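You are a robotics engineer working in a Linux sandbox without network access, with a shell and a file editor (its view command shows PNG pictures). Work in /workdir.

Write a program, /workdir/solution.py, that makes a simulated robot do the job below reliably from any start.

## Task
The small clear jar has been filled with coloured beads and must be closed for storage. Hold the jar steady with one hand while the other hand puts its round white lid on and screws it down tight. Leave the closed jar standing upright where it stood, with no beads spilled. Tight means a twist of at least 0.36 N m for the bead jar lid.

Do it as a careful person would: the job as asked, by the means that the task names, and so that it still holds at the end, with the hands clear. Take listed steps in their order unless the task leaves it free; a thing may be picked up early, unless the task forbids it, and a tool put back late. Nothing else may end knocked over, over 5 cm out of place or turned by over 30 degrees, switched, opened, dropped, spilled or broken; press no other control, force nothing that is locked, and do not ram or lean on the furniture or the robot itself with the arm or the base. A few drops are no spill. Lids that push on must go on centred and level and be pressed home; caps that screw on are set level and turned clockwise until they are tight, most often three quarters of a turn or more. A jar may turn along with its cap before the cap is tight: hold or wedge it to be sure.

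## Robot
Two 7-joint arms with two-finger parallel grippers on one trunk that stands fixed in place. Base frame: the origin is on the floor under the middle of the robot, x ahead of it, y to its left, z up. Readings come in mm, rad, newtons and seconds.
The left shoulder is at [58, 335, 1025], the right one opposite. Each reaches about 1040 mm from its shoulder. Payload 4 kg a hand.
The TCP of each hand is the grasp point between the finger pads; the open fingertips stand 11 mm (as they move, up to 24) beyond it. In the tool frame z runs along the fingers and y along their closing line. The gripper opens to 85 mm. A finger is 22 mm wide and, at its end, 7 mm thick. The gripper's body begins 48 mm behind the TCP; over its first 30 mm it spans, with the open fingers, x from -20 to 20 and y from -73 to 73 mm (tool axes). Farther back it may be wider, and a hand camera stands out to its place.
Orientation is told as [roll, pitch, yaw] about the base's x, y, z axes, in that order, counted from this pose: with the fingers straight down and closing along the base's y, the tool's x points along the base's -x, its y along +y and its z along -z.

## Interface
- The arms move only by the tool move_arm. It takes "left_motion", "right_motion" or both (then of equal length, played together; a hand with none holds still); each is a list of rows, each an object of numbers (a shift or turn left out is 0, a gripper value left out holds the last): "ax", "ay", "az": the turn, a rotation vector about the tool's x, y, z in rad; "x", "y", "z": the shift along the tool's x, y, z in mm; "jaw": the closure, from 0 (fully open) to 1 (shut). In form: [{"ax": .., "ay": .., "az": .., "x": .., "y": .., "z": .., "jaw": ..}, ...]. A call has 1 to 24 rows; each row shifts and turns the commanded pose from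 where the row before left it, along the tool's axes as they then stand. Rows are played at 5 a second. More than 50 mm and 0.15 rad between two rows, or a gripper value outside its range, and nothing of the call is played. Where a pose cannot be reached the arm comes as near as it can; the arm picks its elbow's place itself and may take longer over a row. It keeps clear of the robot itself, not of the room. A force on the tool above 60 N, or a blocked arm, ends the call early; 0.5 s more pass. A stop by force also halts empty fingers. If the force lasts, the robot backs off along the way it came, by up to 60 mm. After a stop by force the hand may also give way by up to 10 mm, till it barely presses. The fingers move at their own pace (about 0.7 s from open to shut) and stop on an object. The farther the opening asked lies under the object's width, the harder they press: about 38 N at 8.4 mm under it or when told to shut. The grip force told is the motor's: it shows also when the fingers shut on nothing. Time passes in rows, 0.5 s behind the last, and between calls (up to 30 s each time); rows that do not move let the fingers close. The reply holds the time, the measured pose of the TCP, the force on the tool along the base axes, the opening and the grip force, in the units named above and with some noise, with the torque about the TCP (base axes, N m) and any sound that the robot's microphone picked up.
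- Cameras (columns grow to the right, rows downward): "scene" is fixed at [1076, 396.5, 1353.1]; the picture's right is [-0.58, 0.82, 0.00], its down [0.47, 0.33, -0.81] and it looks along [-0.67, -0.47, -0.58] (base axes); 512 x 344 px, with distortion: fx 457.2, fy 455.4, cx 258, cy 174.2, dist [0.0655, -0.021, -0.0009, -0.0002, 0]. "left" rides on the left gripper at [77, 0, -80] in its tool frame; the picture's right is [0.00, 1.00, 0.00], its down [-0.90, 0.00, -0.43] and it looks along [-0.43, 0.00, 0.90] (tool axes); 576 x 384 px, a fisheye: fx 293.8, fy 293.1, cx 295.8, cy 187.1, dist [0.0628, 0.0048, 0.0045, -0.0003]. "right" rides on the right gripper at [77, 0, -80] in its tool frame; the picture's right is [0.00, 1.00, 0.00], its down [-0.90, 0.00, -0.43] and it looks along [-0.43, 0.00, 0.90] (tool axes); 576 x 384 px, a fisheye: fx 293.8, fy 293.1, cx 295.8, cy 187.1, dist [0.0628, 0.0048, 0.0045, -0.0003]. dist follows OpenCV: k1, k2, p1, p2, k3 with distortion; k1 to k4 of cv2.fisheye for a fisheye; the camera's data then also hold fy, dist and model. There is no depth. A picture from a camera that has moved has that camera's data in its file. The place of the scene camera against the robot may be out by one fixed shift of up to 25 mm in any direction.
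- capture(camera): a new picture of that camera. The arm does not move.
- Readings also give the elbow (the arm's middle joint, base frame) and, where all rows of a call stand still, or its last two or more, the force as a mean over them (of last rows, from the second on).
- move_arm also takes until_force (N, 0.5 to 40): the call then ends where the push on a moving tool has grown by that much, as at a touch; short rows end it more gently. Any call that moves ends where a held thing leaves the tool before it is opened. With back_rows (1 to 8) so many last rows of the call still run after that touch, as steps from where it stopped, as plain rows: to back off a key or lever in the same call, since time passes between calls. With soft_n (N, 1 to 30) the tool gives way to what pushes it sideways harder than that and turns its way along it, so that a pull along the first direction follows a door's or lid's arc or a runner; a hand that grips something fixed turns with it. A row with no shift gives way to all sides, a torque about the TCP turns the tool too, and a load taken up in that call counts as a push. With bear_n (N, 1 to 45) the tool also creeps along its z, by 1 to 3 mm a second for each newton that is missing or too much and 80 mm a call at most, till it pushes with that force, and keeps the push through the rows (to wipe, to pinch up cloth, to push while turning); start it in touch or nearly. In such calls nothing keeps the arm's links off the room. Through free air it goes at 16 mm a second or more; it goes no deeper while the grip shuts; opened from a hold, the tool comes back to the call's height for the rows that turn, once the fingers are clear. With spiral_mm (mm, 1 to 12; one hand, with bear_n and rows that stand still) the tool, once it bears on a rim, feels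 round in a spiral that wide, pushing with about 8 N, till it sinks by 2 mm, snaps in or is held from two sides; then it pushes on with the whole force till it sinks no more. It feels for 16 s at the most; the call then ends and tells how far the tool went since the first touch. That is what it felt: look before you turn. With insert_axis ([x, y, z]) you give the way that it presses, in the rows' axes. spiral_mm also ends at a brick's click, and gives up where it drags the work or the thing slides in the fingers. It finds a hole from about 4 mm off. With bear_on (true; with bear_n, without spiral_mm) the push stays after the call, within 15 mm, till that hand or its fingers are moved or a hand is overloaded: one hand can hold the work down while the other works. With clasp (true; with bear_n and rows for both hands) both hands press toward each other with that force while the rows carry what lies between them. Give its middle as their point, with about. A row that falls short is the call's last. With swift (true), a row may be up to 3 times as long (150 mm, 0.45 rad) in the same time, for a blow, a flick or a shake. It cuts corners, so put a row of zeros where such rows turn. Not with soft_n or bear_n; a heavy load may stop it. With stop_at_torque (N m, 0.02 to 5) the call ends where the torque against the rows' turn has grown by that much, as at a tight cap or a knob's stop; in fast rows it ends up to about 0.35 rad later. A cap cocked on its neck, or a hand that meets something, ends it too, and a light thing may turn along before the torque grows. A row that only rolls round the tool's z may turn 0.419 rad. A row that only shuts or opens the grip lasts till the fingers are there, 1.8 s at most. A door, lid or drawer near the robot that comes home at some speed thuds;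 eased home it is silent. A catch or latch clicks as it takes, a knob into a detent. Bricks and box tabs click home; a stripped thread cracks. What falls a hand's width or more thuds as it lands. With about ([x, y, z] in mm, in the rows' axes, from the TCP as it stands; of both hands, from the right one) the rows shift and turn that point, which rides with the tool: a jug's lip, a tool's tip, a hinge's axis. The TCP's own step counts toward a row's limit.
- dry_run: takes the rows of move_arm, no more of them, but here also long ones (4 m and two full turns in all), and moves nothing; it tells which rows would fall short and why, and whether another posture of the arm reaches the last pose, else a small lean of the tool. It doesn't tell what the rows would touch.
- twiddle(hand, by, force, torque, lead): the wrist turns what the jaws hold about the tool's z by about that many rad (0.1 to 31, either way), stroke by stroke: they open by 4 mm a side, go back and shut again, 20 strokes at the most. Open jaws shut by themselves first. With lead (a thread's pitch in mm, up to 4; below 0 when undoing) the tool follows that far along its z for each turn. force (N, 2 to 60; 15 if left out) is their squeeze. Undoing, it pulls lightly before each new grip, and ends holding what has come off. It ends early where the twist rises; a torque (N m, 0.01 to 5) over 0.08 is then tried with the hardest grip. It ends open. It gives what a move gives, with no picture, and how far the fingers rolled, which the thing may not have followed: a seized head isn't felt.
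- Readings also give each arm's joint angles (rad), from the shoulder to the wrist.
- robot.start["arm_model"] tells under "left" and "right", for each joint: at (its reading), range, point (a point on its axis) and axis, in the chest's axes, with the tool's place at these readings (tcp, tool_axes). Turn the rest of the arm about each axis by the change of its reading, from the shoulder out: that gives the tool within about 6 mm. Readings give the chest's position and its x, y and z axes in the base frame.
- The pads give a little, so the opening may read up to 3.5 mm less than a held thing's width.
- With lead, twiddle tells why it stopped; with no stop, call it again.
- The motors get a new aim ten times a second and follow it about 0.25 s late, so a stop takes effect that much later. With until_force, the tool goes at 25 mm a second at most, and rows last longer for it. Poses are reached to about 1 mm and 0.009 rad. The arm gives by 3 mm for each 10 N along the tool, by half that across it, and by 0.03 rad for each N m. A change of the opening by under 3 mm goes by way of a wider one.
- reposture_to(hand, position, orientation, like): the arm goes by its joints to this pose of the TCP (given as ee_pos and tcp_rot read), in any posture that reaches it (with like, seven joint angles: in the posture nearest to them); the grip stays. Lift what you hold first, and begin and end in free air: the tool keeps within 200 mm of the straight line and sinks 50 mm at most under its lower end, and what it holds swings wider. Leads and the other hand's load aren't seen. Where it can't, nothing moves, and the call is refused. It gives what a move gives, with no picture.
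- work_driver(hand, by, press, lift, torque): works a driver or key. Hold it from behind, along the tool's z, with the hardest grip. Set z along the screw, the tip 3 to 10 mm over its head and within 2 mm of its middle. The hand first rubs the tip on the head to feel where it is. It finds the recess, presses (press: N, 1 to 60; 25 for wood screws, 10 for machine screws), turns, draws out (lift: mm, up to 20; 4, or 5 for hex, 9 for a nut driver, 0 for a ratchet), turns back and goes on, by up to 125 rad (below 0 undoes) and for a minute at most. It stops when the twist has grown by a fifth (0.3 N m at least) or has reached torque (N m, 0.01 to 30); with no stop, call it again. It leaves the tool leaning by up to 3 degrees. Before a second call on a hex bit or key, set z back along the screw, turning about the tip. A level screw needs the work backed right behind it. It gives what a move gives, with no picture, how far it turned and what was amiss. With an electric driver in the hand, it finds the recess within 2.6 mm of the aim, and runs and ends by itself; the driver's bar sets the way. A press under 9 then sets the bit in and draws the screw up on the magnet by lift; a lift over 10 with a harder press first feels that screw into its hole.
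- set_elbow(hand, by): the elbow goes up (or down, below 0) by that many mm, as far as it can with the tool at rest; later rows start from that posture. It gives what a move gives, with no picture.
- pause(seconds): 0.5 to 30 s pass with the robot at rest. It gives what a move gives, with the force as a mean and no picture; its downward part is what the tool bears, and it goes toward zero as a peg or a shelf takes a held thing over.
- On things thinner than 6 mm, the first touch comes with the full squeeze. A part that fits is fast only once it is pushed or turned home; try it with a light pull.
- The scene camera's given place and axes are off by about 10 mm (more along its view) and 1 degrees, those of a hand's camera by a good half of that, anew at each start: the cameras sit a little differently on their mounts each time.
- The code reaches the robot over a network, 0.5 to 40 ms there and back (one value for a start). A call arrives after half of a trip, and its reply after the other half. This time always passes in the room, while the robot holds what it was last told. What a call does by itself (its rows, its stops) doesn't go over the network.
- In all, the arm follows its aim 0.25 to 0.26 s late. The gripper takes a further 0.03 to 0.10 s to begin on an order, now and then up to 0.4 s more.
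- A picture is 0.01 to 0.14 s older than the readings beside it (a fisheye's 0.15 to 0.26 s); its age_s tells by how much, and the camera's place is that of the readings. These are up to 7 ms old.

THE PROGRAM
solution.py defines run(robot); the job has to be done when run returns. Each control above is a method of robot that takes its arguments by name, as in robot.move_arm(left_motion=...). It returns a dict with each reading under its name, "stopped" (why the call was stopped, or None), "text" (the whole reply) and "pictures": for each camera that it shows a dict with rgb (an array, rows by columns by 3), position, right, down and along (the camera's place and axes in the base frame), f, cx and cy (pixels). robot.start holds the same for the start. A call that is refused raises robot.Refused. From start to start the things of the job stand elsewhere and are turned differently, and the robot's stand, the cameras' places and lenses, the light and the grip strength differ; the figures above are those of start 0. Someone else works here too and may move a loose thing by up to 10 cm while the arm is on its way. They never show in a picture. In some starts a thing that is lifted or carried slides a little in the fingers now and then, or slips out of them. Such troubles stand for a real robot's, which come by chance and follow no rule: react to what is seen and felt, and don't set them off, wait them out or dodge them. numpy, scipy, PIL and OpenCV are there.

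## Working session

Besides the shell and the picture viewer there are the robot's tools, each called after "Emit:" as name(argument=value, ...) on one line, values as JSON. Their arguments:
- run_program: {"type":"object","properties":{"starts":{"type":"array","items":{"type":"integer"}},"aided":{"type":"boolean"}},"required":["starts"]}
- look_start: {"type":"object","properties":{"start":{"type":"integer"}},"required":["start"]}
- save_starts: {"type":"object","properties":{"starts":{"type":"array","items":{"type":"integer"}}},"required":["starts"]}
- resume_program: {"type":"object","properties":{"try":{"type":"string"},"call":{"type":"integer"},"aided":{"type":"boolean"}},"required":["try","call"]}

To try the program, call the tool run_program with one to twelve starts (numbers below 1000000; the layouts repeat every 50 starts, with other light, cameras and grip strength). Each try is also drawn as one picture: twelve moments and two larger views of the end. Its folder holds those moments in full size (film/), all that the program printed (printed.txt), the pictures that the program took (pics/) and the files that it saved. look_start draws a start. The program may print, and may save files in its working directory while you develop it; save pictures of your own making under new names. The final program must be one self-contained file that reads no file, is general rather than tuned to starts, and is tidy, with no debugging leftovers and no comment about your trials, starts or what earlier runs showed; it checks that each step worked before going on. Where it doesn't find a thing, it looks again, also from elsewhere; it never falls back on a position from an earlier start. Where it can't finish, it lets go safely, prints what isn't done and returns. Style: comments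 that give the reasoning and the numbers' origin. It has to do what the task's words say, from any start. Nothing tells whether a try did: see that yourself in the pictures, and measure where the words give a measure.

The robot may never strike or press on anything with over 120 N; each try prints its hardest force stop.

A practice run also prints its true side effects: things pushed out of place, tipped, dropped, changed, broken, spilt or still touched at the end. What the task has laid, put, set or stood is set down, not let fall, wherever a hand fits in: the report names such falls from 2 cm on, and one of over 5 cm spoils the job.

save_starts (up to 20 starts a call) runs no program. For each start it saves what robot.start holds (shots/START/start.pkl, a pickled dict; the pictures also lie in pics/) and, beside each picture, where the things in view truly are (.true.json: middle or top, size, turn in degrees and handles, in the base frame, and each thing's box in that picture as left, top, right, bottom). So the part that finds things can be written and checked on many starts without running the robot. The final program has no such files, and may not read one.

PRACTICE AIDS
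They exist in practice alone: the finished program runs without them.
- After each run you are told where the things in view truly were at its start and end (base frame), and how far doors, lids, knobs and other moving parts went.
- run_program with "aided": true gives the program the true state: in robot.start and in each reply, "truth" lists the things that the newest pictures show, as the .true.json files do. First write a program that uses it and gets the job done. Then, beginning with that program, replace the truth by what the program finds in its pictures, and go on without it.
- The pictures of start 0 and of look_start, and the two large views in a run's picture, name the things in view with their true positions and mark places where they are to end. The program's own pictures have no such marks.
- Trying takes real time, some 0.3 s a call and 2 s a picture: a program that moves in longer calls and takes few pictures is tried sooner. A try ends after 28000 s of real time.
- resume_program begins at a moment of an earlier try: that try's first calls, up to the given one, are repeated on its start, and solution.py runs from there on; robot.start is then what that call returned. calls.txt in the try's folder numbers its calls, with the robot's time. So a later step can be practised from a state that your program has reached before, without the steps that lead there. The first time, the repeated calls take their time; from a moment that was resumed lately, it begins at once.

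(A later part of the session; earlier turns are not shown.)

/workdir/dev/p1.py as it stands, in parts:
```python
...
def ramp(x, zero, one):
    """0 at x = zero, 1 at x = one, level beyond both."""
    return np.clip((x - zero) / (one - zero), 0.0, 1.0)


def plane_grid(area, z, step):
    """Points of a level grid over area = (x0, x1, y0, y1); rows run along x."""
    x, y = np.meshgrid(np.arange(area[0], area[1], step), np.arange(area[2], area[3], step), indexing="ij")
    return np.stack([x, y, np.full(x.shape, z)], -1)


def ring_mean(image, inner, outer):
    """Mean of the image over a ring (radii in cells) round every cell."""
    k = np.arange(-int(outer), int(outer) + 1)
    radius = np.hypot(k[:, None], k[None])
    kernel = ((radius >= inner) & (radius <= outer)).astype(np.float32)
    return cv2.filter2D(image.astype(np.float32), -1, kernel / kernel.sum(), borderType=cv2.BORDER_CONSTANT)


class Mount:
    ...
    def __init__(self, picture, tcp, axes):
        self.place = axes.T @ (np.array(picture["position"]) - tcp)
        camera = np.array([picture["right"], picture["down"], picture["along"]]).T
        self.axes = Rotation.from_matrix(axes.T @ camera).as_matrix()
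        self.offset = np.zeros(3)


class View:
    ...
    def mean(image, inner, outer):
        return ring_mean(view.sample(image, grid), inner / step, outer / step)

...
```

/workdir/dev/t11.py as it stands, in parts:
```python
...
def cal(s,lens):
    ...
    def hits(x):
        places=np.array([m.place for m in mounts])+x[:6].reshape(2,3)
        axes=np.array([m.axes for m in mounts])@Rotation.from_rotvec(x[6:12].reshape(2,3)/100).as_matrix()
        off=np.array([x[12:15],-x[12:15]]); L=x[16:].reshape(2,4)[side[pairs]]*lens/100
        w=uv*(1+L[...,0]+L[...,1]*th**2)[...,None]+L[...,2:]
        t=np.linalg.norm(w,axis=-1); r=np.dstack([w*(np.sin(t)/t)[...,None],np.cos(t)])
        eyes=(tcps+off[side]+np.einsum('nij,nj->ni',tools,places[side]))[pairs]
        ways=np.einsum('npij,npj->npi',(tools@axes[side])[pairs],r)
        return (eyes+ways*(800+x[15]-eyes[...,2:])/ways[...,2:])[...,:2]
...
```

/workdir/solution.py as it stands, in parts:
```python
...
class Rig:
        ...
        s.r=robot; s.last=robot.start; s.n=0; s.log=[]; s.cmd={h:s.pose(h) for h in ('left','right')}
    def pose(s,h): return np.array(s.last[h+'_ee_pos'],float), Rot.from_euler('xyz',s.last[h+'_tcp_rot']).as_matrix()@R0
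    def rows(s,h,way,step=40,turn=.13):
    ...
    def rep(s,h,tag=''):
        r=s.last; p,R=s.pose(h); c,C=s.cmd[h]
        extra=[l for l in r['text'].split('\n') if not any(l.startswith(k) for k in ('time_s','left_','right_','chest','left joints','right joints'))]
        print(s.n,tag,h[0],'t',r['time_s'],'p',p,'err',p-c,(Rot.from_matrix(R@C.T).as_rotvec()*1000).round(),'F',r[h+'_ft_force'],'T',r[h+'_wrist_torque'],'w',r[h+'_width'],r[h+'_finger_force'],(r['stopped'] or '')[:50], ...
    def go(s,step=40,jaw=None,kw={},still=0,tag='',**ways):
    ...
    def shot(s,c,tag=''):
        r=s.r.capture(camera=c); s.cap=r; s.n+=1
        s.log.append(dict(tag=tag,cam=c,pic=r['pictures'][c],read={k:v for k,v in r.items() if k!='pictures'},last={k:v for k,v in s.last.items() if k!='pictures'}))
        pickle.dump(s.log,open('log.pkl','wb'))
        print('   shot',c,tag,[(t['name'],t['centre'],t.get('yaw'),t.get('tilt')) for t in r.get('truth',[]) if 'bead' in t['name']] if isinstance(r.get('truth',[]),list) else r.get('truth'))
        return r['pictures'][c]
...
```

```bash
cd /workdir/dev
cat > main.py <<'E'
"""Close the bead jar: the left hand holds it while the right hand sets its lid on and screws it tight.

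1. Both hand cameras are calibrated on the desk's wood grain, and the jar and the lid are found.
2. If the two hands cannot work round the jar where it stands, it is first brought to a better spot.
3. The left hand holds the jar; the right hand fetches the lid, seats it and screws it down in strokes.
4. A jar that was moved is put back, and the hands withdraw.

Every step is checked. After a setback the hands let go, look again and carry on from what they see.
Lengths are in mm, angles in degrees, forces in N and twists in N m, all in the base frame.
"""
import itertools

import cv2
import numpy as np
from scipy.optimize import least_squares
from scipy.spatial.transform import Rotation

UP = np.array([0.0, 0.0, 1.0])
HANDS = ("left", "right")

# The things, by their measured sizes.
LID_R, LID_H = 24.5, 11.0
JAR_R, JAR_H = 24.0, 56.0
BEADS_R, BEADS_Z = 22.0, 10.0  # the layer of beads, the only part of the clear jar that shows well
TOP_ON_RIM = JAR_H + LID_H     # height of the lid's top while it lies on the rim,
TOP_SEATED = TOP_ON_RIM - 4.5  # once it has dropped over the neck,
TOP_TIGHT = TOP_SEATED - 3.0   # and after the three quarters of a turn that close it
LEAD = 4.0                     # sinking per full turn: those 3 mm in 270 degrees
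TWIST_NEEDED = 0.36            # the task's measure of tight
TWIST_AIM = 0.56               # half as much again, far beyond the sensors' noise of 0.03

# The robot.
SHOULDERS = {"left": np.array([58.0, 335.0, 1025.0]), "right": np.array([58.0, -335.0, 1025.0])}
WRIST = 309.5       # from the wrist's centre to the TCP
REACH = 715.0       # from the shoulder to the wrist's centre: 735 stretched, less a margin
FULL_OPENING = 85.0
FINGER_CORNER = np.array([-11.0, 0.0, 21.3])  # lowest point of a leaning finger when 49 mm open
HAND_BOXES = np.array([                # least and greatest x, y, z in the tool's frame
    [[-11, -43, -20], [11, 43, 22]],   # fingers, 70 mm open
    [[-20, -73, -110], [20, 73, -20]],  # linkage
    [[37, -20, -100], [97, 20, -60]],  # camera
    [[-47, -47, -310], [75, 47, -110]],  # body and wrist
], float)

# The grips. The work is too far off for a hand that points straight down, so both lean outward.
JAR_TILT = 72.0      # the flattest that keeps the wrist 20 mm over the desk
LID_TILT = 45.0      # puts the hand's camera straight over the lid
HOLD_HEIGHT = 23.0   # low on the jar, clear of the other hand's fingers
CARRY_HEIGHT = 32.0  # under a screwed-on lid, with the fingertips over one that lies on the desk
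APART = 108.0        # least angle between the hands' headings that leaves 25 mm between them
STROKE = 40.0
HOVER = 80.0         # over a grip, the fingers then clear the closed jar by 20 mm

# The first guess of the desk's height, and the part of its plane that the hands can reach.
DESK_GUESS = 800.0
AREA = (540.0, 1100.0, -460.0, 460.0)
MAP_STEP = 2.0
CLUTTER_H = 30.0  # taken as the height of whatever is not bare desk; the things nearby are lower

# Poses of the right hand as (position, heading, tilt, roll); the left hand mirrors them.
UNFOLD = ((520, -300, 1080), 100, 0, 0)  # halfway round from the start, where the cameras face the robot
REST = ((560, -380, 1060), 15, 50, 0)
LOOKOUTS = (((640, -200, 1020), 15, 50, 0), ((730, -170, 940), 60, 45, 0), ((760, -200, 930), 15, 25, 0),
            ((740, -220, 940), -25, 45, 0), ((730, -200, 930), 15, 65, 25), ((740, -200, 950), 25, 50, -25))


class Setback(Exception):
    """A step did not work out; the message says what was seen or felt."""


# ---------------------------------------------------------------- geometry

def ramp(x, zero, one):
    """0 at x = zero, 1 at x = one, level beyond both."""
    return np.clip((x - zero) / (one - zero), 0.0, 1.0)


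def flat(vector):
    """Length of a vector's level part."""
    return np.hypot(vector[..., 0], vector[..., 1])


def lean(normal):
    """Angle of a unit vector from the vertical."""
    return np.degrees(np.arcsin(min(flat(normal), 1.0)))


def orient(heading, tilt, roll=0.0):
    """Tool axes (as columns) for fingers that lean by tilt from straight down, with the camera above."""
    return Rotation.from_euler("ZYZ", [heading, 180.0 - tilt, 180.0 + roll], degrees=True).as_matrix()


def mirrored(hand, pose):
    """A pose of the tables above, for either hand."""
    (x, y, z), heading, tilt, roll = pose
    side = 1 if hand == "right" else -1
    return np.array([x, side * y, z], float), orient(side * heading, tilt, side * roll)


def raised(pose, height):
    return pose[0] + UP * height, pose[1]


def between(start, end, share):
    """The pose that lies that share of the way from start to end."""
    turn = Rotation.from_matrix(start[1].T @ end[1]).as_rotvec()
    return start[0] + share * (end[0] - start[0]), start[1] @ Rotation.from_rotvec(share * turn).as_matrix()


def jar_grip(foot, heading, height):
    """Pose with the jar between the pads, its axis 10 mm beyond the TCP so that the palm is clear."""
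    axes = orient(heading, JAR_TILT)
    return foot + UP * height - 10.0 * axes[:, 2], axes


def lid_grip(top, heading, tilt=LID_TILT):
    """Pose with the fingers' corners at the lid's middle, 2 mm over its lower edge: off the desk or jar."""
    axes = orient(heading, tilt)
    return top - UP * (LID_H - 2.0) - axes @ FINGER_CORNER, axes


def plane_grid(area, z, step):
    """Points of a level grid over area = (x0, x1, y0, y1); rows run along x."""
    x, y = np.meshgrid(np.arange(area[0], area[1], step), np.arange(area[2], area[3], step), indexing="ij")
    return np.stack([x, y, np.full(x.shape, z)], -1)


def ring_mean(image, inner, outer):
    """Mean of the image over a ring (radii in cells) round every cell."""
    k = np.arange(-int(outer), int(outer) + 1)
    radius = np.hypot(k[:, None], k[None])
    kernel = ((radius >= inner) & (radius <= outer)).astype(np.float32)
    return cv2.filter2D(image.astype(np.float32), -1, kernel / kernel.sum(), borderType=cv2.BORDER_CONSTANT)


# ---------------------------------------------------------------- seeing

class Mount:
    """Place and axes of a hand's camera in the tool's frame."""

    def __init__(self, picture, pose):
        tcp, axes = pose
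        camera = np.array([picture["right"], picture["down"], picture["along"]]).T
        self.place = axes.T @ (np.array(picture["position"]) - tcp)
        self.axes = Rotation.from_matrix(axes.T @ camera).as_matrix()


class View:
    """A picture of a hand's camera, with maps (0 to 1) of what each pixel may show."""

    def __init__(self, picture, pose, mount):
        (self.tcp, self.tool), self.mount = pose, mount
        self.focal = np.array([picture["f"], picture["fy"]])
        self.middle = np.array([picture["cx"], picture["cy"]])
        self.lens = np.r_[np.array(picture["dist"])[::-1], 1.0]
        self.rgb = np.asarray(picture["rgb"], np.float32)
        # Logarithms of colours against the desk's own are free of exposure and colour cast, and their
        # differences are free of shade. Wood has cool = 0 and anything grey or white about 0.4; tint is
        # 0 for all of those, so that only the beads' greens and pinks stand out in it.
        colour = np.log(cv2.GaussianBlur(self.rgb, (0, 0), 0.7) + 8)
        red, green, blue = np.moveaxis(colour - self.desk_colour(colour), -1, 0)
        cool = blue - red
        tint = green - (red + blue) / 2 + 0.09 * cool
        lit = ramp(green, -1.4, -1.0)  # the colour of darker pixels is mostly noise
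        self.bare = ramp(abs(cool), 0.25, 0.15) * ramp(abs(tint), 0.1, 0.06) * lit
        self.white = ramp(cool, 0.15, 0.3) * ramp(abs(tint), 0.08, 0.04) * ramp(green, -0.45, -0.15)
        self.green, self.pink = ramp(tint, 0.02, 0.07) * lit, ramp(-tint, 0.03, 0.09) * lit
        self.lid_cues = np.dstack([np.exp(blue), 2 * cool])  # one or both drop across the lid's edge

    @property
    def eye(self):
        return self.tcp + self.tool @ self.mount.place

    @property
    def axes(self):
        return self.tool @ self.mount.axes

    def sample(self, image, points, outside=0.0):
        """Values of one of this view's maps at a 2D array of points, by OpenCV's fisheye model."""
        ray = (points - self.eye) @ self.axes
        radius = np.maximum(flat(ray), 1e-9)
        angle = np.arctan2(radius, ray[..., 2])
        scale = angle * np.polyval(self.lens, angle ** 2) / radius
        pixel = (ray[..., :2] * scale[..., None] * self.focal + self.middle).astype(np.float32)
        return cv2.remap(image, pixel, None, cv2.INTER_LINEAR, borderValue=(outside,) * 3)

    def desk_colour(self, colour):
        """The commonest colour of the work area that is not near black."""
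        seen = self.sample(colour, plane_grid(AREA, DESK_GUESS, 4.0), np.nan).reshape(-1, 3)
        seen = seen[seen[:, 1] > 3.9]
        key = np.c_[(seen[:, 0] - seen[:, 2]) / 0.06, seen[:, 1] / 0.1]
        counts, *edges = np.histogram2d(*key.T, bins=(np.arange(-10, 35), np.arange(35, 58)))
        peak = np.unravel_index(cv2.GaussianBlur(counts, (0, 0), 1.0).argmax(), counts.shape)
        mode = np.array([edges[0][peak[0]], edges[1][peak[1]]]) + 0.5
        return np.median(seen[np.linalg.norm(key - mode, axis=1) < 2.5], axis=0)


def grain_features(view):
    """SIFT features of the bare desk, from the view redrawn as seen from above at 1 mm a cell."""
    grid = plane_grid(AREA, DESK_GUESS, 1.0)
    grey = view.sample(np.log(view.rgb.mean(2) + 20), grid, 4.5)
    detail = cv2.GaussianBlur(grey, (0, 0), 0.8) - cv2.GaussianBlur(grey, (0, 0), 8)
    detail /= np.sqrt(cv2.GaussianBlur(detail ** 2, (0, 0), 12)) + 0.005
    image = np.clip(128 + 45 * detail, 0, 255).astype(np.uint8)
    usable = cv2.GaussianBlur(view.sample(view.bare, grid), (0, 0), 4) > 0.9
    usable &= np.linalg.norm(grid - view.eye, axis=2) < 2 * (view.eye[2] - DESK_GUESS)  # not too slanted
    sift = cv2.SIFT_create(2500, edgeThreshold=15)
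    found = sorted({(*k.pt, k.size, k.octave) for k in sift.detect(image, usable.astype(np.uint8))})
    # All redrawings lie the same way round, so the features need no direction of their own.
    keys, looks = sift.compute(image, [cv2.KeyPoint(u, v, size, 0, 0, octave) for u, v, size, octave in found])
    return grid[0, 0] + np.array([[k.pt[1], k.pt[0], 0.0] for k in keys]).reshape(-1, 3), looks


def match_grain(views):
    """Features that two views share: the views' indices, and the rays in the camera's own axes."""
    features = [grain_features(view) for view in views]
    pairs, rays = [], []
    for pair in itertools.combinations(range(len(views)), 2):
        (p, p_looks), (q, q_looks) = (features[i] for i in pair)
        if min(len(p), len(q)) < 2:
            continue
        near = (flat(p[:, None] - q[None]) < 45).astype(np.uint8)  # what a misplaced camera can explain
        for best in cv2.BFMatcher().knnMatch(p_looks, q_looks, 2, mask=near):
            if len(best) == 2 and best[0].distance < 0.7 * best[1].distance:
                ends = p[best[0].queryIdx], q[best[0].trainIdx]
                pairs.append(pair)
                rays.append([(end - views[i].eye) @ views[i].axes for i, end in zip(pair, ends)])
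    return np.array(pairs), np.array(rays)


def calibrate(views):
    """Correct one camera's mount until its views agree; return the desk's height and points on it.

    The mount as given is off by some 6 mm, while the lid has to meet the neck within 1.5 mm.
    """
    mount = views[0].mount
    pairs, rays = match_grain(views)
    if len(pairs) < 100:
        raise Setback("the desk shows too little grain to calibrate a camera on")
    tcps, tools = np.array([v.tcp for v in views])[pairs], np.array([v.tool for v in views])[pairs]

    def unpack(x):
        return mount.place + x[:3], mount.axes @ Rotation.from_rotvec(x[3:6] / 100).as_matrix(), DESK_GUESS + x[6]

    def hits(x):
        place, axes, desk = unpack(x)
        eyes, ways = tcps + tools @ place, np.einsum("npij,npj->npi", tools, rays @ axes.T)
        return (eyes + ways * (desk - eyes[..., 2:]) / ways[..., 2:])[..., :2]

    def misfit(x):
        return np.diff(hits(x), axis=1)[:, 0] @ weights

    # Features are placed better across the grain than along it, so the weights follow their scatter.
    x, weights, keep = np.zeros(7), np.eye(2) / 3, np.ones(len(pairs), bool)
    for _ in range(5):
        x = least_squares(lambda x: np.r_[misfit(x)[keep].ravel(), x / 10], x, loss="cauchy").x
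        keep = flat(misfit(x)) < 3
        weights = weights @ np.linalg.cholesky(np.linalg.inv(np.cov(misfit(x)[keep].T)))
    points = hits(x)[keep].mean(1)
    mount.place, mount.axes, desk = unpack(x)
    return desk, points


def spot_beads(view, desk):
    """Best match for a disc of green and pink specks: (sureness, 1 at the threshold; the jar's foot)."""
    step = 1.5
    grid = plane_grid(AREA, desk + BEADS_Z, step)
    green, pink = view.sample(view.green, grid), view.sample(view.pink, grid)
    greens, pinks = ring_mean(green, 0, BEADS_R / step), ring_mean(pink, 0, BEADS_R / step)
    score = greens + pinks - ring_mean(green + pink, (BEADS_R + 3) / step, (BEADS_R + 12) / step)
    score *= ramp(np.minimum(greens, pinks), 0.0, 0.04)
    score *= ramp(ring_mean(view.sample(view.bare, grid), 30 / step, 42 / step), 0.05, 0.25)
    best = np.unravel_index(score.argmax(), score.shape)
    return score[best] / 0.2, grid[best] - UP * BEADS_Z  # beads score 0.3 to 0.7, other things under 0.1


def spot_lid(view, desk, top):
    """Best match for a white disc whose top is that high: (sureness, 1 at the threshold; foot)."""
    step = 1.5
    grid = plane_grid(AREA, desk + top - LID_H / 2, step)
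    white = view.sample(view.white, grid)
    score = ring_mean(white, 0, (LID_R - 1) / step) - 1.5 * ring_mean(white, (LID_R + 4) / step, (LID_R + 12) / step)
    score *= ramp(ring_mean(view.sample(view.bare, grid), 30 / step, 42 / step), 0.05, 0.25)
    best = np.unravel_index(score.argmax(), score.shape)
    return score[best] / 0.7, np.r_[grid[best][:2], desk]  # the lid scores 0.85 to 1, labels up to 0.55


def fit_beads(view, foot):
    """Refine the jar's foot by fitting a disc to its beads."""
    grid = plane_grid((foot[0] - 36, foot[0] + 36, foot[1] - 36, foot[1] + 36), foot[2] + BEADS_Z, 0.4)
    beads = cv2.GaussianBlur(view.sample(view.green + view.pink, grid), (0, 0), 1.0)
    # Closing by 5 mm fills in the single beads that are neither green nor pink.
    beads = cv2.morphologyEx(beads, cv2.MORPH_CLOSE, cv2.getStructuringElement(cv2.MORPH_ELLIPSE, (13, 13)))

    def misfit(x):
        return (ramp(flat(grid[..., :2] - x[:2]), x[2] + 1.5, x[2] - 1.5) - beads).ravel()

    return np.r_[least_squares(misfit, [foot[0], foot[1], BEADS_R]).x[:2], foot[2]]


def fit_lid(views, top, normal=UP, free=False, reaches=(7.0, 4.0, 2.0, 1.2)):
    """Fit the edge of the lid's top, searching ever closer round it.

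    The top only shifts in its own plane unless free, when it may also rise and lean. Returns its
    middle, its normal and the share of the edge that fits in the worst view.
    """
    angles = np.linspace(0, 2 * np.pi, 72, endpoint=False)
    for reach in reaches:
        across = np.cross(normal, [1.0, 0.0, 0.0])
        across /= np.linalg.norm(across)
        frame = np.array([np.cross(across, normal), across, normal])
        spokes = np.c_[np.cos(angles), np.sin(angles)] @ frame[:2]
        radii = LID_R + np.arange(-reach, reach + 0.01, 0.1)
        eyes, rays = [], []
        for view in views:
            cues = view.sample(view.lid_cues, top + spokes[:, None] * radii[:, None], np.nan)
            drop = np.nan_to_num(-np.gradient(cv2.GaussianBlur(cues, (9, 1), 2.0), axis=1)).max(2)
            eyes.append(np.tile(view.eye, (len(angles), 1)))
            rays.append(top + spokes * radii[drop.argmax(1), None] - view.eye)
        eyes, rays = np.vstack(eyes), np.vstack(rays)

        def unpack(x):
            x = np.r_[x, np.zeros(5 - len(x))]
            tipped = normal + x[3:] @ frame[:2] / LID_R
            return top + x[:3] @ frame, tipped / np.linalg.norm(tipped)

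        def misfit(x):
            middle, axis = unpack(x)
            hits = eyes + rays * ((middle - eyes) @ axis / (rays @ axis))[:, None]
            return np.linalg.norm(hits - middle, axis=1) - LID_R

        x = least_squares(misfit, np.zeros(5 if free else 2), loss="cauchy", f_scale=reach / 6).x
        share = (abs(misfit(x)) < 0.8).reshape(len(views), -1).mean(1).min()
        top, normal = unpack(x)
    return top, normal, share


# ---------------------------------------------------------------- planning

# Points on and in the hand's boxes, 15 mm apart at the most.
HAND_POINTS = np.vstack([
    list(itertools.product(*(np.linspace(a, b, int((b - a) / 15) + 2) for a, b in box.T))) for box in HAND_BOXES])


def spare_reach(hand, *poses):
    """How much farther the arm could stretch at the farthest of these poses."""
    return min(REACH - np.linalg.norm(tcp - WRIST * axes[:, 2] - SHOULDERS[hand]) for tcp, axes in poses)


def hand_points(pose):
    return pose[0] + HAND_POINTS @ pose[1].T


def gap_between_hands(one, other):
    points = ((hand_points(one) - other[0]) @ other[1])[:, None]
    return np.linalg.norm(points - np.clip(points, HAND_BOXES[:, 0], HAND_BOXES[:, 1]), axis=2).min()


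class Desk:
    """The desk's height, its extent and where it is bare, and the choice of grips that follows."""

    def __init__(self, height, points):
        self.height = height
        self.grid = plane_grid(AREA, height, MAP_STEP)
        # The floor is wooden too, so only matched grain proves that there is desk; strays are dropped.
        counts = np.zeros(self.grid.shape[:2], np.float32)
        np.add.at(counts, self.cells(points), 1)
        points = points[cv2.boxFilter(counts, -1, (21, 21), normalize=False)[self.cells(points)] >= 10]
        self.outline = cv2.convexHull(points.astype(np.float32))
        self.bare = self.grid[..., 0] < points[:, 0].min()
        self.room = None

    def cells(self, points):
        index = np.rint((points[..., :2] - self.grid[0, 0, :2]) / MAP_STEP).astype(int)
        return tuple(np.moveaxis(np.clip(index, 0, np.array(self.grid.shape[:2]) - 1), -1, 0))

    def mark_bare(self, mask):
        self.bare |= mask
        self.room = cv2.distanceTransform(self.bare.astype(np.uint8), cv2.DIST_L2, 5) * MAP_STEP

    def note_view(self, view):
        """A place is bare once any view has shown wood there."""
        self.mark_bare(cv2.GaussianBlur(view.sample(view.bare, self.grid), (0, 0), 1.5) > 0.7)

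    def note_thing(self, foot):
        """The jar and the lid are no clutter: they are allowed for one by one."""
        self.mark_bare(flat(self.grid - foot) < 40)

    def hand_fits(self, pose):
        """Whether the hand keeps 8 mm from the clutter; it comes straight down, so its way does too."""
        points = hand_points(pose)
        return (self.room[self.cells(points[points[:, 2] < self.height + CLUTTER_H])] > 8).all()

    def screwing_plan(self, jar, lid):
        """Headings to hold the jar, start a stroke and pick the lid (with its tilt), or None."""
        choices = []
        for hold, extra in itertools.product(np.arange(-100.0, -34.0, 5.0), (0.0, 6.0, 12.0)):
            start = hold + APART + extra + STROKE
            holder = jar_grip(jar, hold, HOLD_HEIGHT)
            first, last = (lid_grip(jar + UP * TOP_SEATED, h) for h in (start, start - STROKE))
            spare = min(spare_reach("left", holder), spare_reach("right", first, raised(first, 30), last))
            if spare > 0:
                choices.append((min(spare, 30.0) + extra / 2 - abs(hold + 65) / 10, hold, start))
        for _, hold, start in sorted(choices, reverse=True)[:12]:
            holder = jar_grip(jar, hold, HOLD_HEIGHT)
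            if self.hand_fits(holder):
                pick = (start, LID_TILT) if lid is None else self.picking_plan(jar, lid, holder, start)
                if pick:
                    return hold, start, *pick
        return None

    def picking_plan(self, jar, lid, holder, start):
        """Heading and tilt to fetch the lid past the held jar, or None; a lid far off needs more tilt."""
        headings = sorted(np.arange(-20.0, 101.0, 10.0), key=lambda h: abs(h - start + 20))
        for tilt, heading in itertools.product((LID_TILT, LID_TILT + 13), headings):
            grip = lid_grip(lid + UP * LID_H, heading, tilt)
            if spare_reach("right", grip, raised(grip, HOVER)) < 0 or not self.hand_fits(grip):
                continue
            points = hand_points(grip)
            if flat(points[points[:, 2] < jar[2] + JAR_H + 10] - jar).min() < JAR_R + 10:
                continue
            lifted, over_jar = raised(grip, JAR_H + 10), lid_grip(jar + UP * (TOP_ON_RIM + 10), start, tilt)
            way = [grip, raised(grip, HOVER)] + [between(lifted, over_jar, s) for s in np.linspace(0, 0.8, 5)]
            if all(gap_between_hands(pose, holder) > 15 for pose in way):
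                return heading, tilt
        return None

    def carrying_plan(self, source, target):
        """Hand and heading to carry the jar without turning it, or None."""
        choices = []
        for hand, heading in itertools.product(HANDS, np.arange(-70.0, 71.0, 10.0)):
            grips = [jar_grip(foot, heading, CARRY_HEIGHT) for foot in (source, target)]
            spare = spare_reach(hand, *grips)
            outward = source - SHOULDERS[hand]
            bend = abs(heading - np.degrees(np.arctan2(outward[1], outward[0])))
            if spare > 0 and bend < 60:
                choices.append((min(spare, 40.0) - bend / 5, hand, heading, grips))
        for _, hand, heading, grips in sorted(choices, key=lambda choice: -choice[0]):
            if all(self.hand_fits(between(*grips, s)) for s in np.linspace(0, 1, 4)):
                return hand, heading
        return None

    def work_spot(self, jar, lid):
        """The nearest bare spot where the job can be done, with a straight way there past the lid."""
        spots = plane_grid(AREA, self.height, 20.0).reshape(-1, 3)
        for spot in spots[np.argsort(flat(spots - jar))]:
            way = np.linspace(jar, spot, 30)
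            if (cv2.pointPolygonTest(self.outline, tuple(spot[:2]), True) > 15
                    and self.room[self.cells(spot)] > 60 and self.room[self.cells(way)].min() > JAR_R + 4
                    and (lid is None or flat(way - lid).min() > min(65, flat(jar - lid) - 2))
                    and self.screwing_plan(spot, lid) and self.carrying_plan(jar, spot)):
                # The plan must also hold if the jar lands a little aside.
                if all(self.screwing_plan(spot + shift, lid) for shift in ((8, 0, 0), (0, 8, 0), (0, -8, 0))):
                    return spot
        raise Setback("there is no spot on the desk where both hands can work on the jar")


# ---------------------------------------------------------------- moving

class Arms:
    """Moves to poses in the base frame, where the robot takes steps from its last commanded pose."""

    def __init__(self, robot):
        self.robot, self.reading = robot, robot.start
        self.aim = {hand: self.pose(hand) for hand in HANDS}
        self.mounts = {}

    def pose(self, hand):
        turn = Rotation.from_euler("xyz", self.reading[hand + "_tcp_rot"]).as_matrix()
        return np.array(self.reading[hand + "_ee_pos"], float), turn @ np.diag([-1.0, 1.0, -1.0])

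    def force(self, hand):
        return np.array(self.reading[hand + "_ft_force"], float)

    def twist(self, hand, axis):
        """Torque on the hand about the vertical through a point."""
        lever = self.pose(hand)[0] - axis
        return self.reading[hand + "_wrist_torque"][2] + np.cross(lever, self.force(hand))[2] / 1000

    def holds(self, hand):
        """Whether the fingers press on something as wide as the jar or lid (it reads up to 3.5 less)."""
        return 43 < self.reading[hand + "_width"] < 52 and self.reading[hand + "_finger_force"] > 8

    def send(self, motions, **options):
        """Play rows for one or both hands, with one still row to settle; returns why it stopped early."""
        count = max(len(rows) for rows in motions.values()) + 1
        for first in range(0, count, 24):
            part = {hand + "_motion": (rows + [{"x": 0.0}] * (count - len(rows)))[first:first + 24]
                    for hand, rows in motions.items()}
            self.reading = self.robot.move_arm(**part, **options)
            if self.reading["stopped"]:
                self.aim = {hand: self.pose(hand) for hand in HANDS}  # after a stop they go on from there
                return self.reading["stopped"]
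        return None

    def rows_to(self, hand, goal, step):
        """Rows for a straight way to the goal, under the limits of 50 mm and 0.15 rad a row."""
        start = self.aim[hand]
        turn = Rotation.from_matrix(start[1].T @ goal[1]).as_rotvec()
        count = int(max(np.linalg.norm(goal[0] - start[0]) / step, np.linalg.norm(turn) / 0.13)) + 1
        self.aim[hand] = goal
        return [dict(zip(("x", "y", "z", "ax", "ay", "az"),
                         (np.r_[(goal[0] - start[0]) @ between(start, goal, i / count)[1], turn] / count).tolist()))
                for i in range(count)]

    def push(self, hand, goal):
        """A short move of a hand that is in touch, and so may not quite arrive."""
        stopped = self.send({hand: self.rows_to(hand, goal, 5.0)})
        if stopped:
            raise Setback(f"the {hand} hand was stopped: {stopped}")

    def go(self, step=40.0, **goals):
        """Move the hands (left=, right=) through free air and check that they arrived."""
        for _ in range(3):
            stopped = self.send({hand: self.rows_to(hand, goal, step) for hand, goal in goals.items()})
            if stopped:
                raise Setback(f"a move was stopped: {stopped}")
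            errors = {hand: np.linalg.norm(self.pose(hand)[0] - goal[0]) for hand, goal in goals.items()}
            for hand, goal in goals.items():
                # Each move lands with 1 mm of scatter, so only a large error is taken over in full.
                self.aim[hand] = between(goal, self.pose(hand), 1.0 if errors[hand] > 3 else 0.3)
            if max(errors.values()) <= 3:
                return
        raise Setback(f"a hand stays {max(errors.values()):.0f} mm short of its pose")

    def feel(self, hand, goal, force, step):
        """Move toward the goal until the hand touches something; returns whether it stopped early."""
        return self.send({hand: self.rows_to(hand, goal, step)}, until_force=force) is not None

    def open(self, hand, width):
        self.send({hand: [{"jaw": 1 - width / FULL_OPENING}]})

    def shut(self, hand):
        self.send({hand: [{"jaw": 1.0}]})
        return self.holds(hand)

    def look(self, hand):
        picture = self.robot.capture(camera=hand)["pictures"][hand]
        if hand not in self.mounts:
            self.mounts[hand] = Mount(picture, self.pose(hand))
        return View(picture, self.pose(hand), self.mounts[hand])

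    def both_to(self, pose):
        self.go(**{hand: mirrored(hand, pose) for hand in HANDS})


# ---------------------------------------------------------------- the job

class Job:
    def __init__(self, robot):
        self.arms = Arms(robot)
        self.desk = None
        self.home = None       # where the jar stood, if it has been carried off
        self.lid_place = None  # the grip that the lid was fetched with, while it is in the hand
        self.capped = False    # the lid is on the jar
        self.tight = False

    # ---- finding the things

    def survey(self):
        """Calibrate both cameras from the lookouts and map the desk."""
        self.arms.both_to(UNFOLD)
        views = {hand: [] for hand in HANDS}
        for pose in LOOKOUTS:
            self.arms.both_to(pose)
            for hand in HANDS:
                views[hand].append(self.arms.look(hand))
        heights, points = zip(*(calibrate(views[hand]) for hand in HANDS))
        self.desk = Desk(np.mean(heights), np.vstack(points))
        for view in views["left"] + views["right"]:
            self.desk.note_view(view)

    def lid_top(self):
        """Height of the lid's top over the desk, as far as the job has come."""
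        return TOP_TIGHT if self.tight else TOP_SEATED if self.capped else LID_H

    def see(self, view, thing):
        """(Sureness, foot) of the "jar" or the "lid" in a view. A capped jar is known by its lid."""
        if thing == "jar" and not self.capped:
            sure, foot = spot_beads(view, self.desk.height)
            return sure, fit_beads(view, foot) if sure >= 1 else foot
        sure, foot = spot_lid(view, self.desk.height, self.lid_top())
        if sure >= 1:
            foot[:2] = fit_lid([view], foot + UP * self.lid_top())[0][:2]
        return sure, foot

    def find(self, *things):
        """Look from one lookout after another until all these things are seen; returns their feet."""
        best = {thing: (0.0, None) for thing in things}
        for pose in LOOKOUTS:
            self.arms.both_to(pose)
            for hand in HANDS:
                view = self.arms.look(hand)
                self.desk.note_view(view)
                for thing in things:
                    best[thing] = max(best[thing], self.see(view, thing), key=lambda seen: seen[0])
            missing = [thing for thing in things if best[thing][0] < 1]
            if not missing:
                break
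        self.arms.both_to(REST)
        if missing:
            raise Setback("the " + " and the ".join(missing) + " cannot be seen on the desk")
        for _, foot in best.values():
            self.desk.note_thing(foot)
        return [foot for _, foot in best.values()]

    def see_again(self, hand, thing, foot, within):
        """A thing's foot from close by; someone may have moved it since the last look."""
        sure, now = self.see(self.arms.look(hand), thing)
        if sure < 1 or flat(now - foot) > within:
            raise Setback(f"the {thing} is no longer where it was seen")
        return now

    # ---- gripping and carrying

    def take(self, hand, thing, foot, grip_at, opening):
        """Come down round a thing and grip it. Returns its foot as last seen."""
        arms = self.arms
        arms.open(hand, opening)
        arms.go(**{hand: raised(grip_at(foot), HOVER)})
        foot = self.see_again(hand, thing, foot, 15.0)
        arms.go(**{hand: raised(grip_at(foot), HOVER - 15)})
        if arms.feel(hand, grip_at(foot), 6.0, 5.0):
            raise Setback(f"the {hand} hand met something on its way down to the {thing}")
        if not arms.shut(hand):
            raise Setback(f"the {hand} hand has no hold on the {thing}")
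        return foot

    def release(self, hand):
        """Open the hand, take it straight up clear of the jar and back to its rest."""
        arms = self.arms
        arms.open(hand, 66.0)
        rise = self.desk.height + 115 - arms.pose(hand)[0][2]
        if rise > 0:
            arms.go(step=20.0, **{hand: raised(arms.aim[hand], rise)})
        arms.go(**{hand: mirrored(hand, REST)})
        arms.open(hand, FULL_OPENING)

    def carry(self, source, target):
        """Carry the jar just over the desk, gently for the beads' sake, and set it down by touch."""
        plan = self.desk.carrying_plan(source, target)
        if plan is None:
            raise Setback("neither hand can carry the jar there")
        (hand, heading), arms = plan, self.arms
        source = self.take(hand, "jar", source, lambda foot: jar_grip(foot, heading, CARRY_HEIGHT), 70.0)
        if self.home is None:
            self.home = source
        there = jar_grip(target, heading, CARRY_HEIGHT)
        arms.go(step=4.0, **{hand: raised(arms.aim[hand], 8)})
        arms.go(step=15.0, **{hand: raised(there, 8)})
        if not (arms.feel(hand, raised(there, -5), 3.0, 1.5) and arms.holds(hand)):
            raise Setback("the jar was not felt to land")
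        self.release(hand)

    def hold_jar(self, jar, hold, start):
        """Hold the jar with the left hand; returns its foot as the right arm will meet it.

        The arms' readings differ by a millimetre or two. So the right camera measures the jar from
        the attitude in which it will measure the lid, and its own errors cancel.
        """
        arms = self.arms
        arms.go(right=raised(lid_grip(jar + UP * TOP_SEATED, start), 30))
        by_right = self.see_again("right", "jar", jar, 15.0)
        arms.go(right=mirrored("right", REST))
        by_left = self.take("left", "jar", by_right, lambda foot: jar_grip(foot, hold, HOLD_HEIGHT), 70.0)
        if flat(by_left - by_right) > 5:
            raise Setback("the jar has moved between two looks")
        tcp, axes = arms.pose("left")
        return by_right + axes[:, 1] * (axes[:, 1] @ (tcp - by_left))  # the fingers draw it to their middle

    # ---- the lid

    def see_lid_near(self, top, normal):
        """Middle and normal of the lid's top over the jar, or None if it is not there.

        The left camera sees it from the side, which tells its height and lean; the right camera sees
        it from above, which tells its place.
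        """
        side, above = self.arms.look("left"), self.arms.look("right")
        guesses = [fit_lid([side, above], top + shift, normal, free=True) for shift in (0 * UP, -6 * UP)]
        top, normal, _ = max(guesses, key=lambda guess: guess[2])
        top, normal, side_share = fit_lid([side], top, normal, free=True, reaches=(2.5, 1.5, 1.2))
        top, normal, above_share = fit_lid([above], top, normal)
        return (top, normal) if min(side_share, above_share) > 0.55 else None

    def fetch_lid(self, lid, jar, pick, tilt, start):
        """Bring the lid 10 mm over the jar's rim; returns where its top should then be."""
        arms = self.arms
        lid = self.take("right", "lid", lid, lambda foot: lid_grip(foot + UP * LID_H, pick, tilt), 62.0)
        self.lid_place = arms.aim["right"]
        top = jar + UP * (TOP_ON_RIM + 10)
        arms.go(step=15.0, right=raised(self.lid_place, JAR_H + 10))
        arms.go(step=25.0, right=lid_grip(top, start, tilt))
        return top

    def seat_lid(self, jar, top):
        """Lower the lid, level, until it drops over the neck; returns its top.

        It drops only within 1.5 mm of the axis, and pressing it about would tip the jar in the
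        holding fingers. So it is touched down lightly, each time where the axis most likely is.
        """
        arms, normal = self.arms, UP
        places = plane_grid((-8, 8.1, -8, 8.1), 0.0, 0.5) + jar
        belief = (1 + (flat(places - jar) / 2.5) ** 2) ** -2.5
        for tries in range(30):
            seen = self.see_lid_near(top, normal)
            if seen is None or not arms.holds("right"):
                raise Setback("the lid is no longer between the fingers")
            top, normal = seen
            if top[2] - jar[2] < (TOP_ON_RIM + TOP_SEATED) / 2 and lean(normal) < 3.5:
                self.lid_place, self.capped = None, True
                return top
            tcp, axes = arms.pose("right")
            if tries:
                belief *= 1 - 0.9 * ramp(flat(places - top), 1.8, 0.8)
                arms.go(step=4.0, right=raised((tcp, axes), 7))
            place = places[np.unravel_index(ring_mean(belief, 0, 2.5).argmax(), belief.shape)]
            # The lid may have shifted in the fingers; a lean under 2.5 degrees is within the fit's error.
            level = Rotation.from_rotvec(np.cross(normal, UP) * (lean(normal) > 2.5)).as_matrix()
            offset, normal = axes.T @ (top - tcp), level @ normal
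            over = place + UP * (TOP_ON_RIM + 4) - level @ axes @ offset, level @ axes
            arms.go(step=4.0, right=over)
            if not arms.feel("right", raised(over, -13), 3.0, 1.0):
                raise Setback("the lid did not meet the jar")
            tcp, axes = arms.pose("right")
            top = tcp + axes @ offset
        raise Setback("the lid does not drop over the neck")

    def screw_lid(self, top, start):
        """Turn the lid clockwise in strokes about the jar's axis until the twist says that it is tight."""
        arms, turned, seated = self.arms, 0.0, top[2]
        for _ in range(14):  # twice the turn that it should take
            arms.open("right", 59.0)
            top = np.r_[top[:2], seated - min(LEAD * turned / 360, TOP_SEATED - TOP_TIGHT)]
            arms.go(step=5.0, right=lid_grip(top, start))
            if not (arms.shut("right") and arms.holds("left")):
                raise Setback("a hand has lost its hold during the screwing")
            angle, twist, slipped = 0.0, 0.0, 0.0
            while angle < STROKE:
                # At its seat the twist grows by 0.045 a degree, so no step can overshoot by much.
                step = min(np.clip((TWIST_AIM - twist) / 0.05, 2.0, 8.0), STROKE - angle)
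                angle, turned = angle + step, turned + step
                # Yield to side loads and keep 4 N on the thread, at half the arms' give of 0.3 mm/N.
                top = top + np.clip(0.15 * (arms.force("right") - 4 * UP), -1, 1) - UP * LEAD * step / 360
                arms.push("right", lid_grip(top, start - angle))
                before, twist = twist, (arms.twist("right", top) - arms.twist("left", top)) / 2
                # Weak fingers slide before the aim is reached; that will do if it is well over the need.
                slipped = slipped + step if min(before, twist) > TWIST_NEEDED + 0.07 else 0.0
                if twist >= TWIST_AIM or slipped > 12:
                    return turned, twist
        raise Setback("the lid turns without getting tight")

    # ---- the whole

    def close_jar(self):
        for _ in range(4):
            jar, lid = (*self.find("jar"), None) if self.capped else self.find("jar", "lid")
            plan = self.desk.screwing_plan(jar, lid)
            if plan:
                break
            self.carry(jar, self.desk.work_spot(jar, lid))
        else:
            raise Setback("the jar does not stay where both hands can work on it")
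        hold, start, pick, tilt = plan
        jar = self.hold_jar(jar, hold, start)
        if self.capped:
            top = jar + UP * TOP_SEATED
            self.arms.go(right=raised(lid_grip(top, start), 30))
        else:
            top = self.seat_lid(jar, self.fetch_lid(lid, jar, pick, tilt, start))
        turned, twist = self.screw_lid(top, start)
        self.tight = True
        print(f"The lid is tight: {twist:.2f} N m after {turned:.0f} degrees.")
        self.release("right")
        self.release("left")

    def put_jar_back(self):
        """See that the closed jar stands where it stood, and carry it there if it does not."""
        for _ in range(4):
            jar, = self.find("jar")
            if self.home is None or flat(jar - self.home) < 6:
                return
            self.carry(jar, self.home)
        raise Setback("the jar does not stay in its place")

    def let_go(self):
        """Set down whatever is lifted, open the hands and withdraw them."""
        arms = self.arms
        if self.lid_place is not None and arms.holds("right"):
            height = max(arms.aim["right"][0][2] - self.lid_place[0][2], JAR_H + 10)
            arms.go(step=15.0, right=raised(arms.aim["right"], self.lid_place[0][2] + height - arms.aim["right"][0][2]))
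            arms.go(step=25.0, right=raised(self.lid_place, height))
            arms.feel("right", raised(self.lid_place, -3), 3.0, 4.0)
        self.lid_place = None
        for hand in reversed(HANDS):
            if arms.holds(hand) and not self.capped or self.tight and arms.holds(hand):
                arms.feel(hand, raised(arms.aim[hand], -12), 3.0, 1.5)
            self.release(hand)


def run(robot):
    job = Job(robot)
    for _ in range(8):
        try:
            if job.desk is None:
                job.survey()
            if not job.tight:
                job.close_jar()
            job.put_jar_back()
            print("Done: the closed jar stands in its place.")
            return
        except (Setback, robot.Refused) as setback:
            print("Setback:", setback)
            try:
                if job.desk is not None:
                    job.let_go()
            except (Setback, robot.Refused) as second:
                print("While letting go:", second)
    print("Not done:", "the jar is not back in its place." if job.tight else "the lid is not screwed on tight.")
E
cat > dbg.py <<'E'


# ======== development wrapper
import pickle as _pk, time as _tm
np.set_printoptions(precision=2,suppress=True,linewidth=220)
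_run=run
class _Spy:
    def __init__(s,r): s.r=r; s.start=r.start; s.Refused=r.Refused; s.n=0; s.log=[]; s.last=r.start; s.f=open('trace.txt','w'); s.notes=[]
    def truth(s,r):
        return ' '.join('%s%s y%s t%s'%(t['name'][5:].replace('jar lid','lid'),t['centre'],t.get('yaw'),t.get('tilt')) for t in r.get('truth',[]) if 'bead jar' in t['name'])
    def say(s,*a): print(*a,file=s.f,flush=True)
    def move_arm(s,**k):
        r=s.r.move_arm(**k); s.n+=1; s.last=r
        for h in HANDS:
            if h+'_motion' in k: s.say(s.n,'t',r['time_s'],h[0],len(k[h+'_motion']),'p',r[h+'_ee_pos'],'F',r[h+'_ft_force'],'T',r[h+'_wrist_torque'],'w',r[h+'_width'],r[h+'_finger_force'],'el',r[h+'_elbow'][2],r['stopped'] or '',[l for l in r['text'].split('\n') if not l.startswith(('time_s','left_','right_','chest','stopped'))] or '')
        return r
    def capture(s,**k):
        r=s.r.capture(**k); s.n+=1; c=k['camera']
        s.log.append(dict(n=s.n,cam=c,pic=r['pictures'][c],read={a:b for a,b in r.items() if a!='pictures'},last={a:b for a,b in s.last.items() if a!='pictures'},tag=''))
        s.say(s.n,'shot',c,s.truth(r)); return r
def _wrap(owner,name,spy,show=True):
    f=getattr(owner,name) if not isinstance(owner,dict) else owner[name]
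    def g(*a,**k):
        t=_tm.process_time()
        out=f(*a,**k); o=out
        if name=='calibrate': o=(out[0],len(out[1]),a[0][0].mount.place)
        spy.say('   >>',name,[x for x in a if isinstance(x,(str,float,np.ndarray))],'->',o,'%.1fs'%(_tm.process_time()-t)); return out
    if isinstance(owner,dict): owner[name]=g
    else: setattr(owner,name,g)
def run(robot):
    spy=_Spy(robot)
    for n in ('calibrate',): _wrap(globals(),n,spy)
    for n in ('see','find','hold_jar','see_lid_near','seat_lid','screw_lid','carry','let_go'): _wrap(Job,n,spy)
    for n in ('work_spot','carrying_plan'): _wrap(Desk,n,spy)
    f=fit_lid
    def fl(*a,**k):
        o=f(*a,**k); spy.say('      fit',len(a[0]),o[0],np.degrees(o[1][:2]),round(o[2],2)); return o
    globals()['fit_lid']=fl
    tw=Arms.twist
    def t2(s,h,a):
        o=tw(s,h,a)
        if h=='left': spy.say('      twist %.2f %.2f'%(tw(s,'right',a),o),a,s.force('left'),s.pose('left')[0])
        return o
    Arms.twist=t2
    import builtins
    def pr(*a,**k):
        builtins.print(*a,**k)
        if 'file' not in k: builtins.print('##',*a,file=spy.f,flush=True)
    globals()['print']=pr
    try: _run(spy)
    finally:
        _pk.dump(spy.log,open('log.pkl','wb')); print('calls',spy.n,'t',spy.last['time_s'])
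E
cat > build.sh <<'E'
#!/bin/sh
cd /workdir/dev
if [ "$1" = dbg ]; then cat main.py dbg.py > ../solution.py; else cp main.py ../solution.py; fi
python3 -m py_compile ../solution.py
E
chmod +x build.sh; ./build.sh dbg
cat > t12.py <<'E'
from main import *
import pickle,time,lib1,json
np.set_printoptions(precision=2,suppress=True,linewidth=200)
print(abs(orient(30,50)-lib1.orient(30,50)).max(), abs(orient(30,50,20)-lib1.orient(30,50)@Rotation.from_rotvec([0,0,np.radians(20)]).as_matrix()).max(),len(HAND_POINTS))
R0=np.diag([-1.,1,-1])
def views(log,cam):
    out=[];m=None
    for e in log:
        if e['cam']!=cam: continue
        s=e['last']; pose=np.array(s[cam+'_ee_pos']),Rotation.from_euler('xyz',s[cam+'_tcp_rot']).as_matrix()@R0
        if m is None: m=Mount(e['pic'],pose)
        v=View(e['pic'],pose,m); v.tag=e['tag']; v.n=e.get('n'); v.truth={t['name']:np.array(t['centre']) for t in e['read'].get('truth',[])}; v.read=s; out.append(v)
    return out
def load(run):
    log=pickle.load(open(f'/workdir/runs/{run}/log.pkl','rb')); d={c:views(log,c) for c in HANDS}
    hs,ps=zip(*(calibrate(d[c][:6]) for c in HANDS)); desk=Desk(np.mean(hs),np.vstack(ps))
    for c in d:
        for v in d[c][:6]: desk.note_view(v)
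    return d,desk,hs
if __name__=='__main__':
  ims=[];out={}
  for s in [0,1,2,3,10,20,21,27]:
    d,desk,hs=load(f'010_start{s}'); z=desk.height
    T={}
    for c in d:
        for v in d[c]: T.update({k:x for k,x in v.truth.items() if k not in T})
    jar=np.r_[T['bead jar'][:2],z]; lid=np.r_[T['bead jar lid'][:2],z]; desk.note_thing(jar); desk.note_thing(lid)
    t=time.time(); plan=desk.screwing_plan(jar,lid); print(s,np.array(hs),jar,lid,plan,'jar err',[(fit_beads(v,jar)-jar)[:2] for v in d['left'][6:8]],(fit_lid([d['right'][1]],lid+UP*11)[0]-lid)[:2])
    im=cv2.cvtColor((desk.room*3).clip(0,255).astype(np.uint8),8); c=lambda p:tuple(int(x) for x in desk.cells(np.asarray(p))[::-1])
    cv2.polylines(im,[np.array([c(p[0]) for p in desk.outline])],True,(0,255,0)); cv2.circle(im,c(jar),12,(255,0,0)); cv2.circle(im,c(lid),12,(0,0,255))
    if not plan:
        w=desk.work_spot(jar,lid); print('   spot',w,desk.screwing_plan(w,lid),desk.carrying_plan(jar,w),'%.1fs'%(time.time()-t)); cv2.circle(im,c(w),12,(255,0,255))
    ims.append(im[::-1,::-1]); out[s]=desk
  pickle.dump(out,open('/tmp/desks.pkl','wb'))
  cv2.imwrite('/tmp/a.png',np.vstack([np.hstack(ims[i:i+2]) for i in range(0,8,2)]))
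E
python3 t12.py
```

```text
2.220446049250313e-16 3.3306690738754696e-16 1732
0 [800.84 800.12] [734.   176.   800.48] [770.   -90.   800.48] (np.float64(-85.0), np.float64(69.0), np.float64(50.0), 45.0) jar err [array([ 1.03, -0.76]), array([ 1.09, -0.29])] [-0.44 -0.58]
1 [800.5  801.35] [904.   147.   800.92] [870.   -90.   800.92] None jar err [array([-0.72, -0.28]), array([-0.74,  0.02])] [-2.   -0.86]
   spot [800.   100.   800.92] (np.float64(-80.0), np.float64(68.0), np.float64(50.0), 45.0) ('left', np.float64(-10.0)) 0.2s
2 [800.82 799.83] [932.   249.   800.33] [870.   -40.   800.33] None jar err [array([ 1.11, -0.22]), array([ 0.41, -0.16])] [ 0.64 -1.02]
   spot [780.   160.   800.33] (np.float64(-80.0), np.float64(68.0), np.float64(50.0), 45.0) ('left', np.float64(-10.0)) 0.4s
3 [800.62 800.31] [714.   228.   800.46] [770.   -90.   800.46] (np.float64(-85.0), np.float64(69.0), np.float64(50.0), 45.0) jar err [array([ 0.21, -0.38]), array([ 0.11, -0.59])] [-0.28 -0.56]
10 [799.44 799.02] [922.   149.   799.23] [ 870.   -140.    799.23] None jar err [array([-1.14,  0.08]), array([-1.46,  0.78])] [0.84 0.63]
   spot [800.   100.   799.23] (np.float64(-80.0), np.float64(68.0), np.float64(50.0), 45.0) ('left', np.float64(-10.0)) 0.3s
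20 [800.79 801.68] [ 689.   -107.    801.23] [770.   -90.   801.23] None jar err [array([0.6 , 0.04]), array([0.16, 0.38])] [-0.33  0.34]
   spot [680.   -60.   801.23] (np.float64(-65.0), np.float64(95.0), np.float64(80.0), 58.0) ('right', np.float64(20.0)) 0.3s
21 [800.7  799.19] [940.   -67.   799.94] [870.   -90.   799.94] None jar err [array([-0.56,  0.13]), array([0.04, 0.41])] [-0.46  0.22]
   spot [800.    80.   799.94] (np.float64(-80.0), np.float64(68.0), np.float64(50.0), 45.0) ('right', np.float64(20.0)) 0.2s
27 [800.91 799.49] [738.  110.  800.2] [770.  -90.  800.2] (np.float64(-85.0), np.float64(75.0), np.float64(50.0), 45.0) jar err [array([ 0.24, -0.18]), array([0.78, 1.02])] [ 0.46 -0.29]
```

View /tmp/a.png

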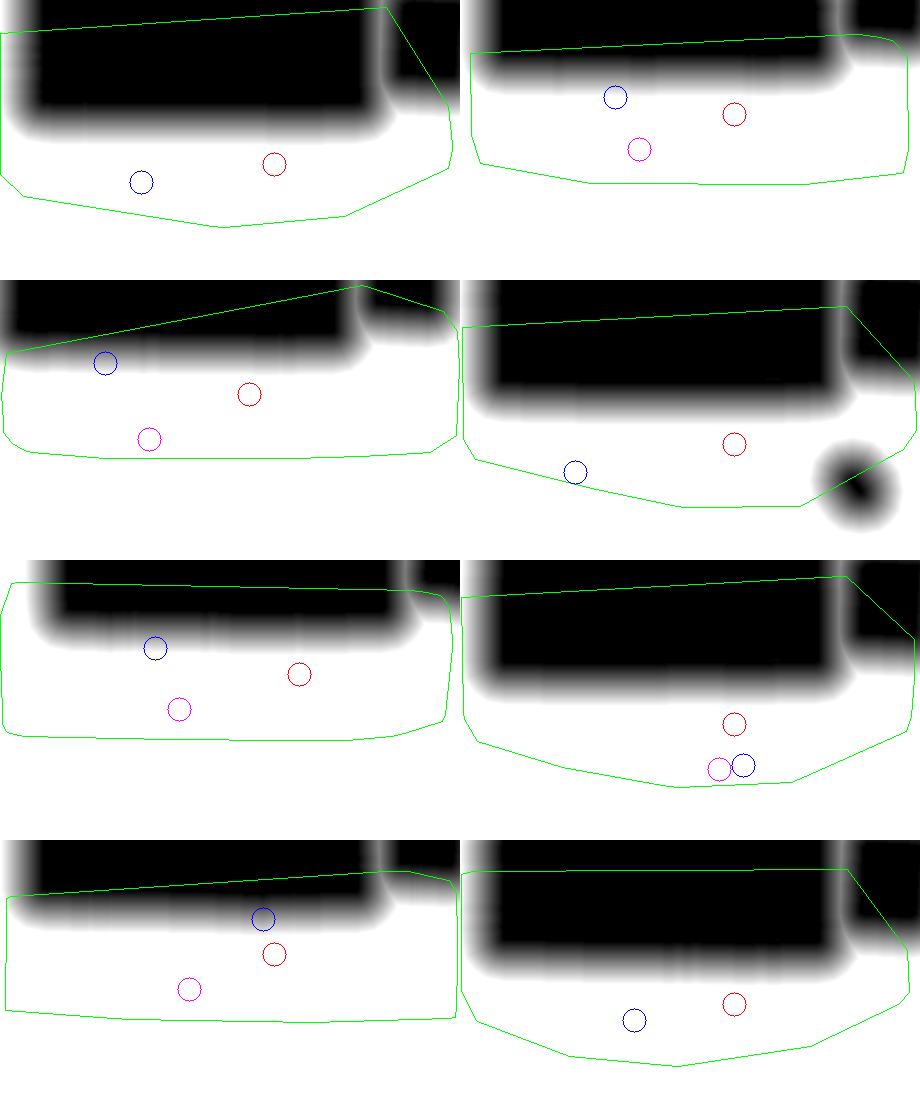

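```bash
cd /workdir/dev; python3 - <<'E'
s=open('main.py').read()
s=s.replace("and (lid is None or flat(way - lid).min() > min(65, flat(jar - lid) - 2))","and (lid is None or flat(spot - lid) > 130 and flat(way - lid).min() > min(65, flat(jar - lid) - 5))")
open('main.py','w').write(s)
E
./build.sh dbg
```

```text
(no output)
```

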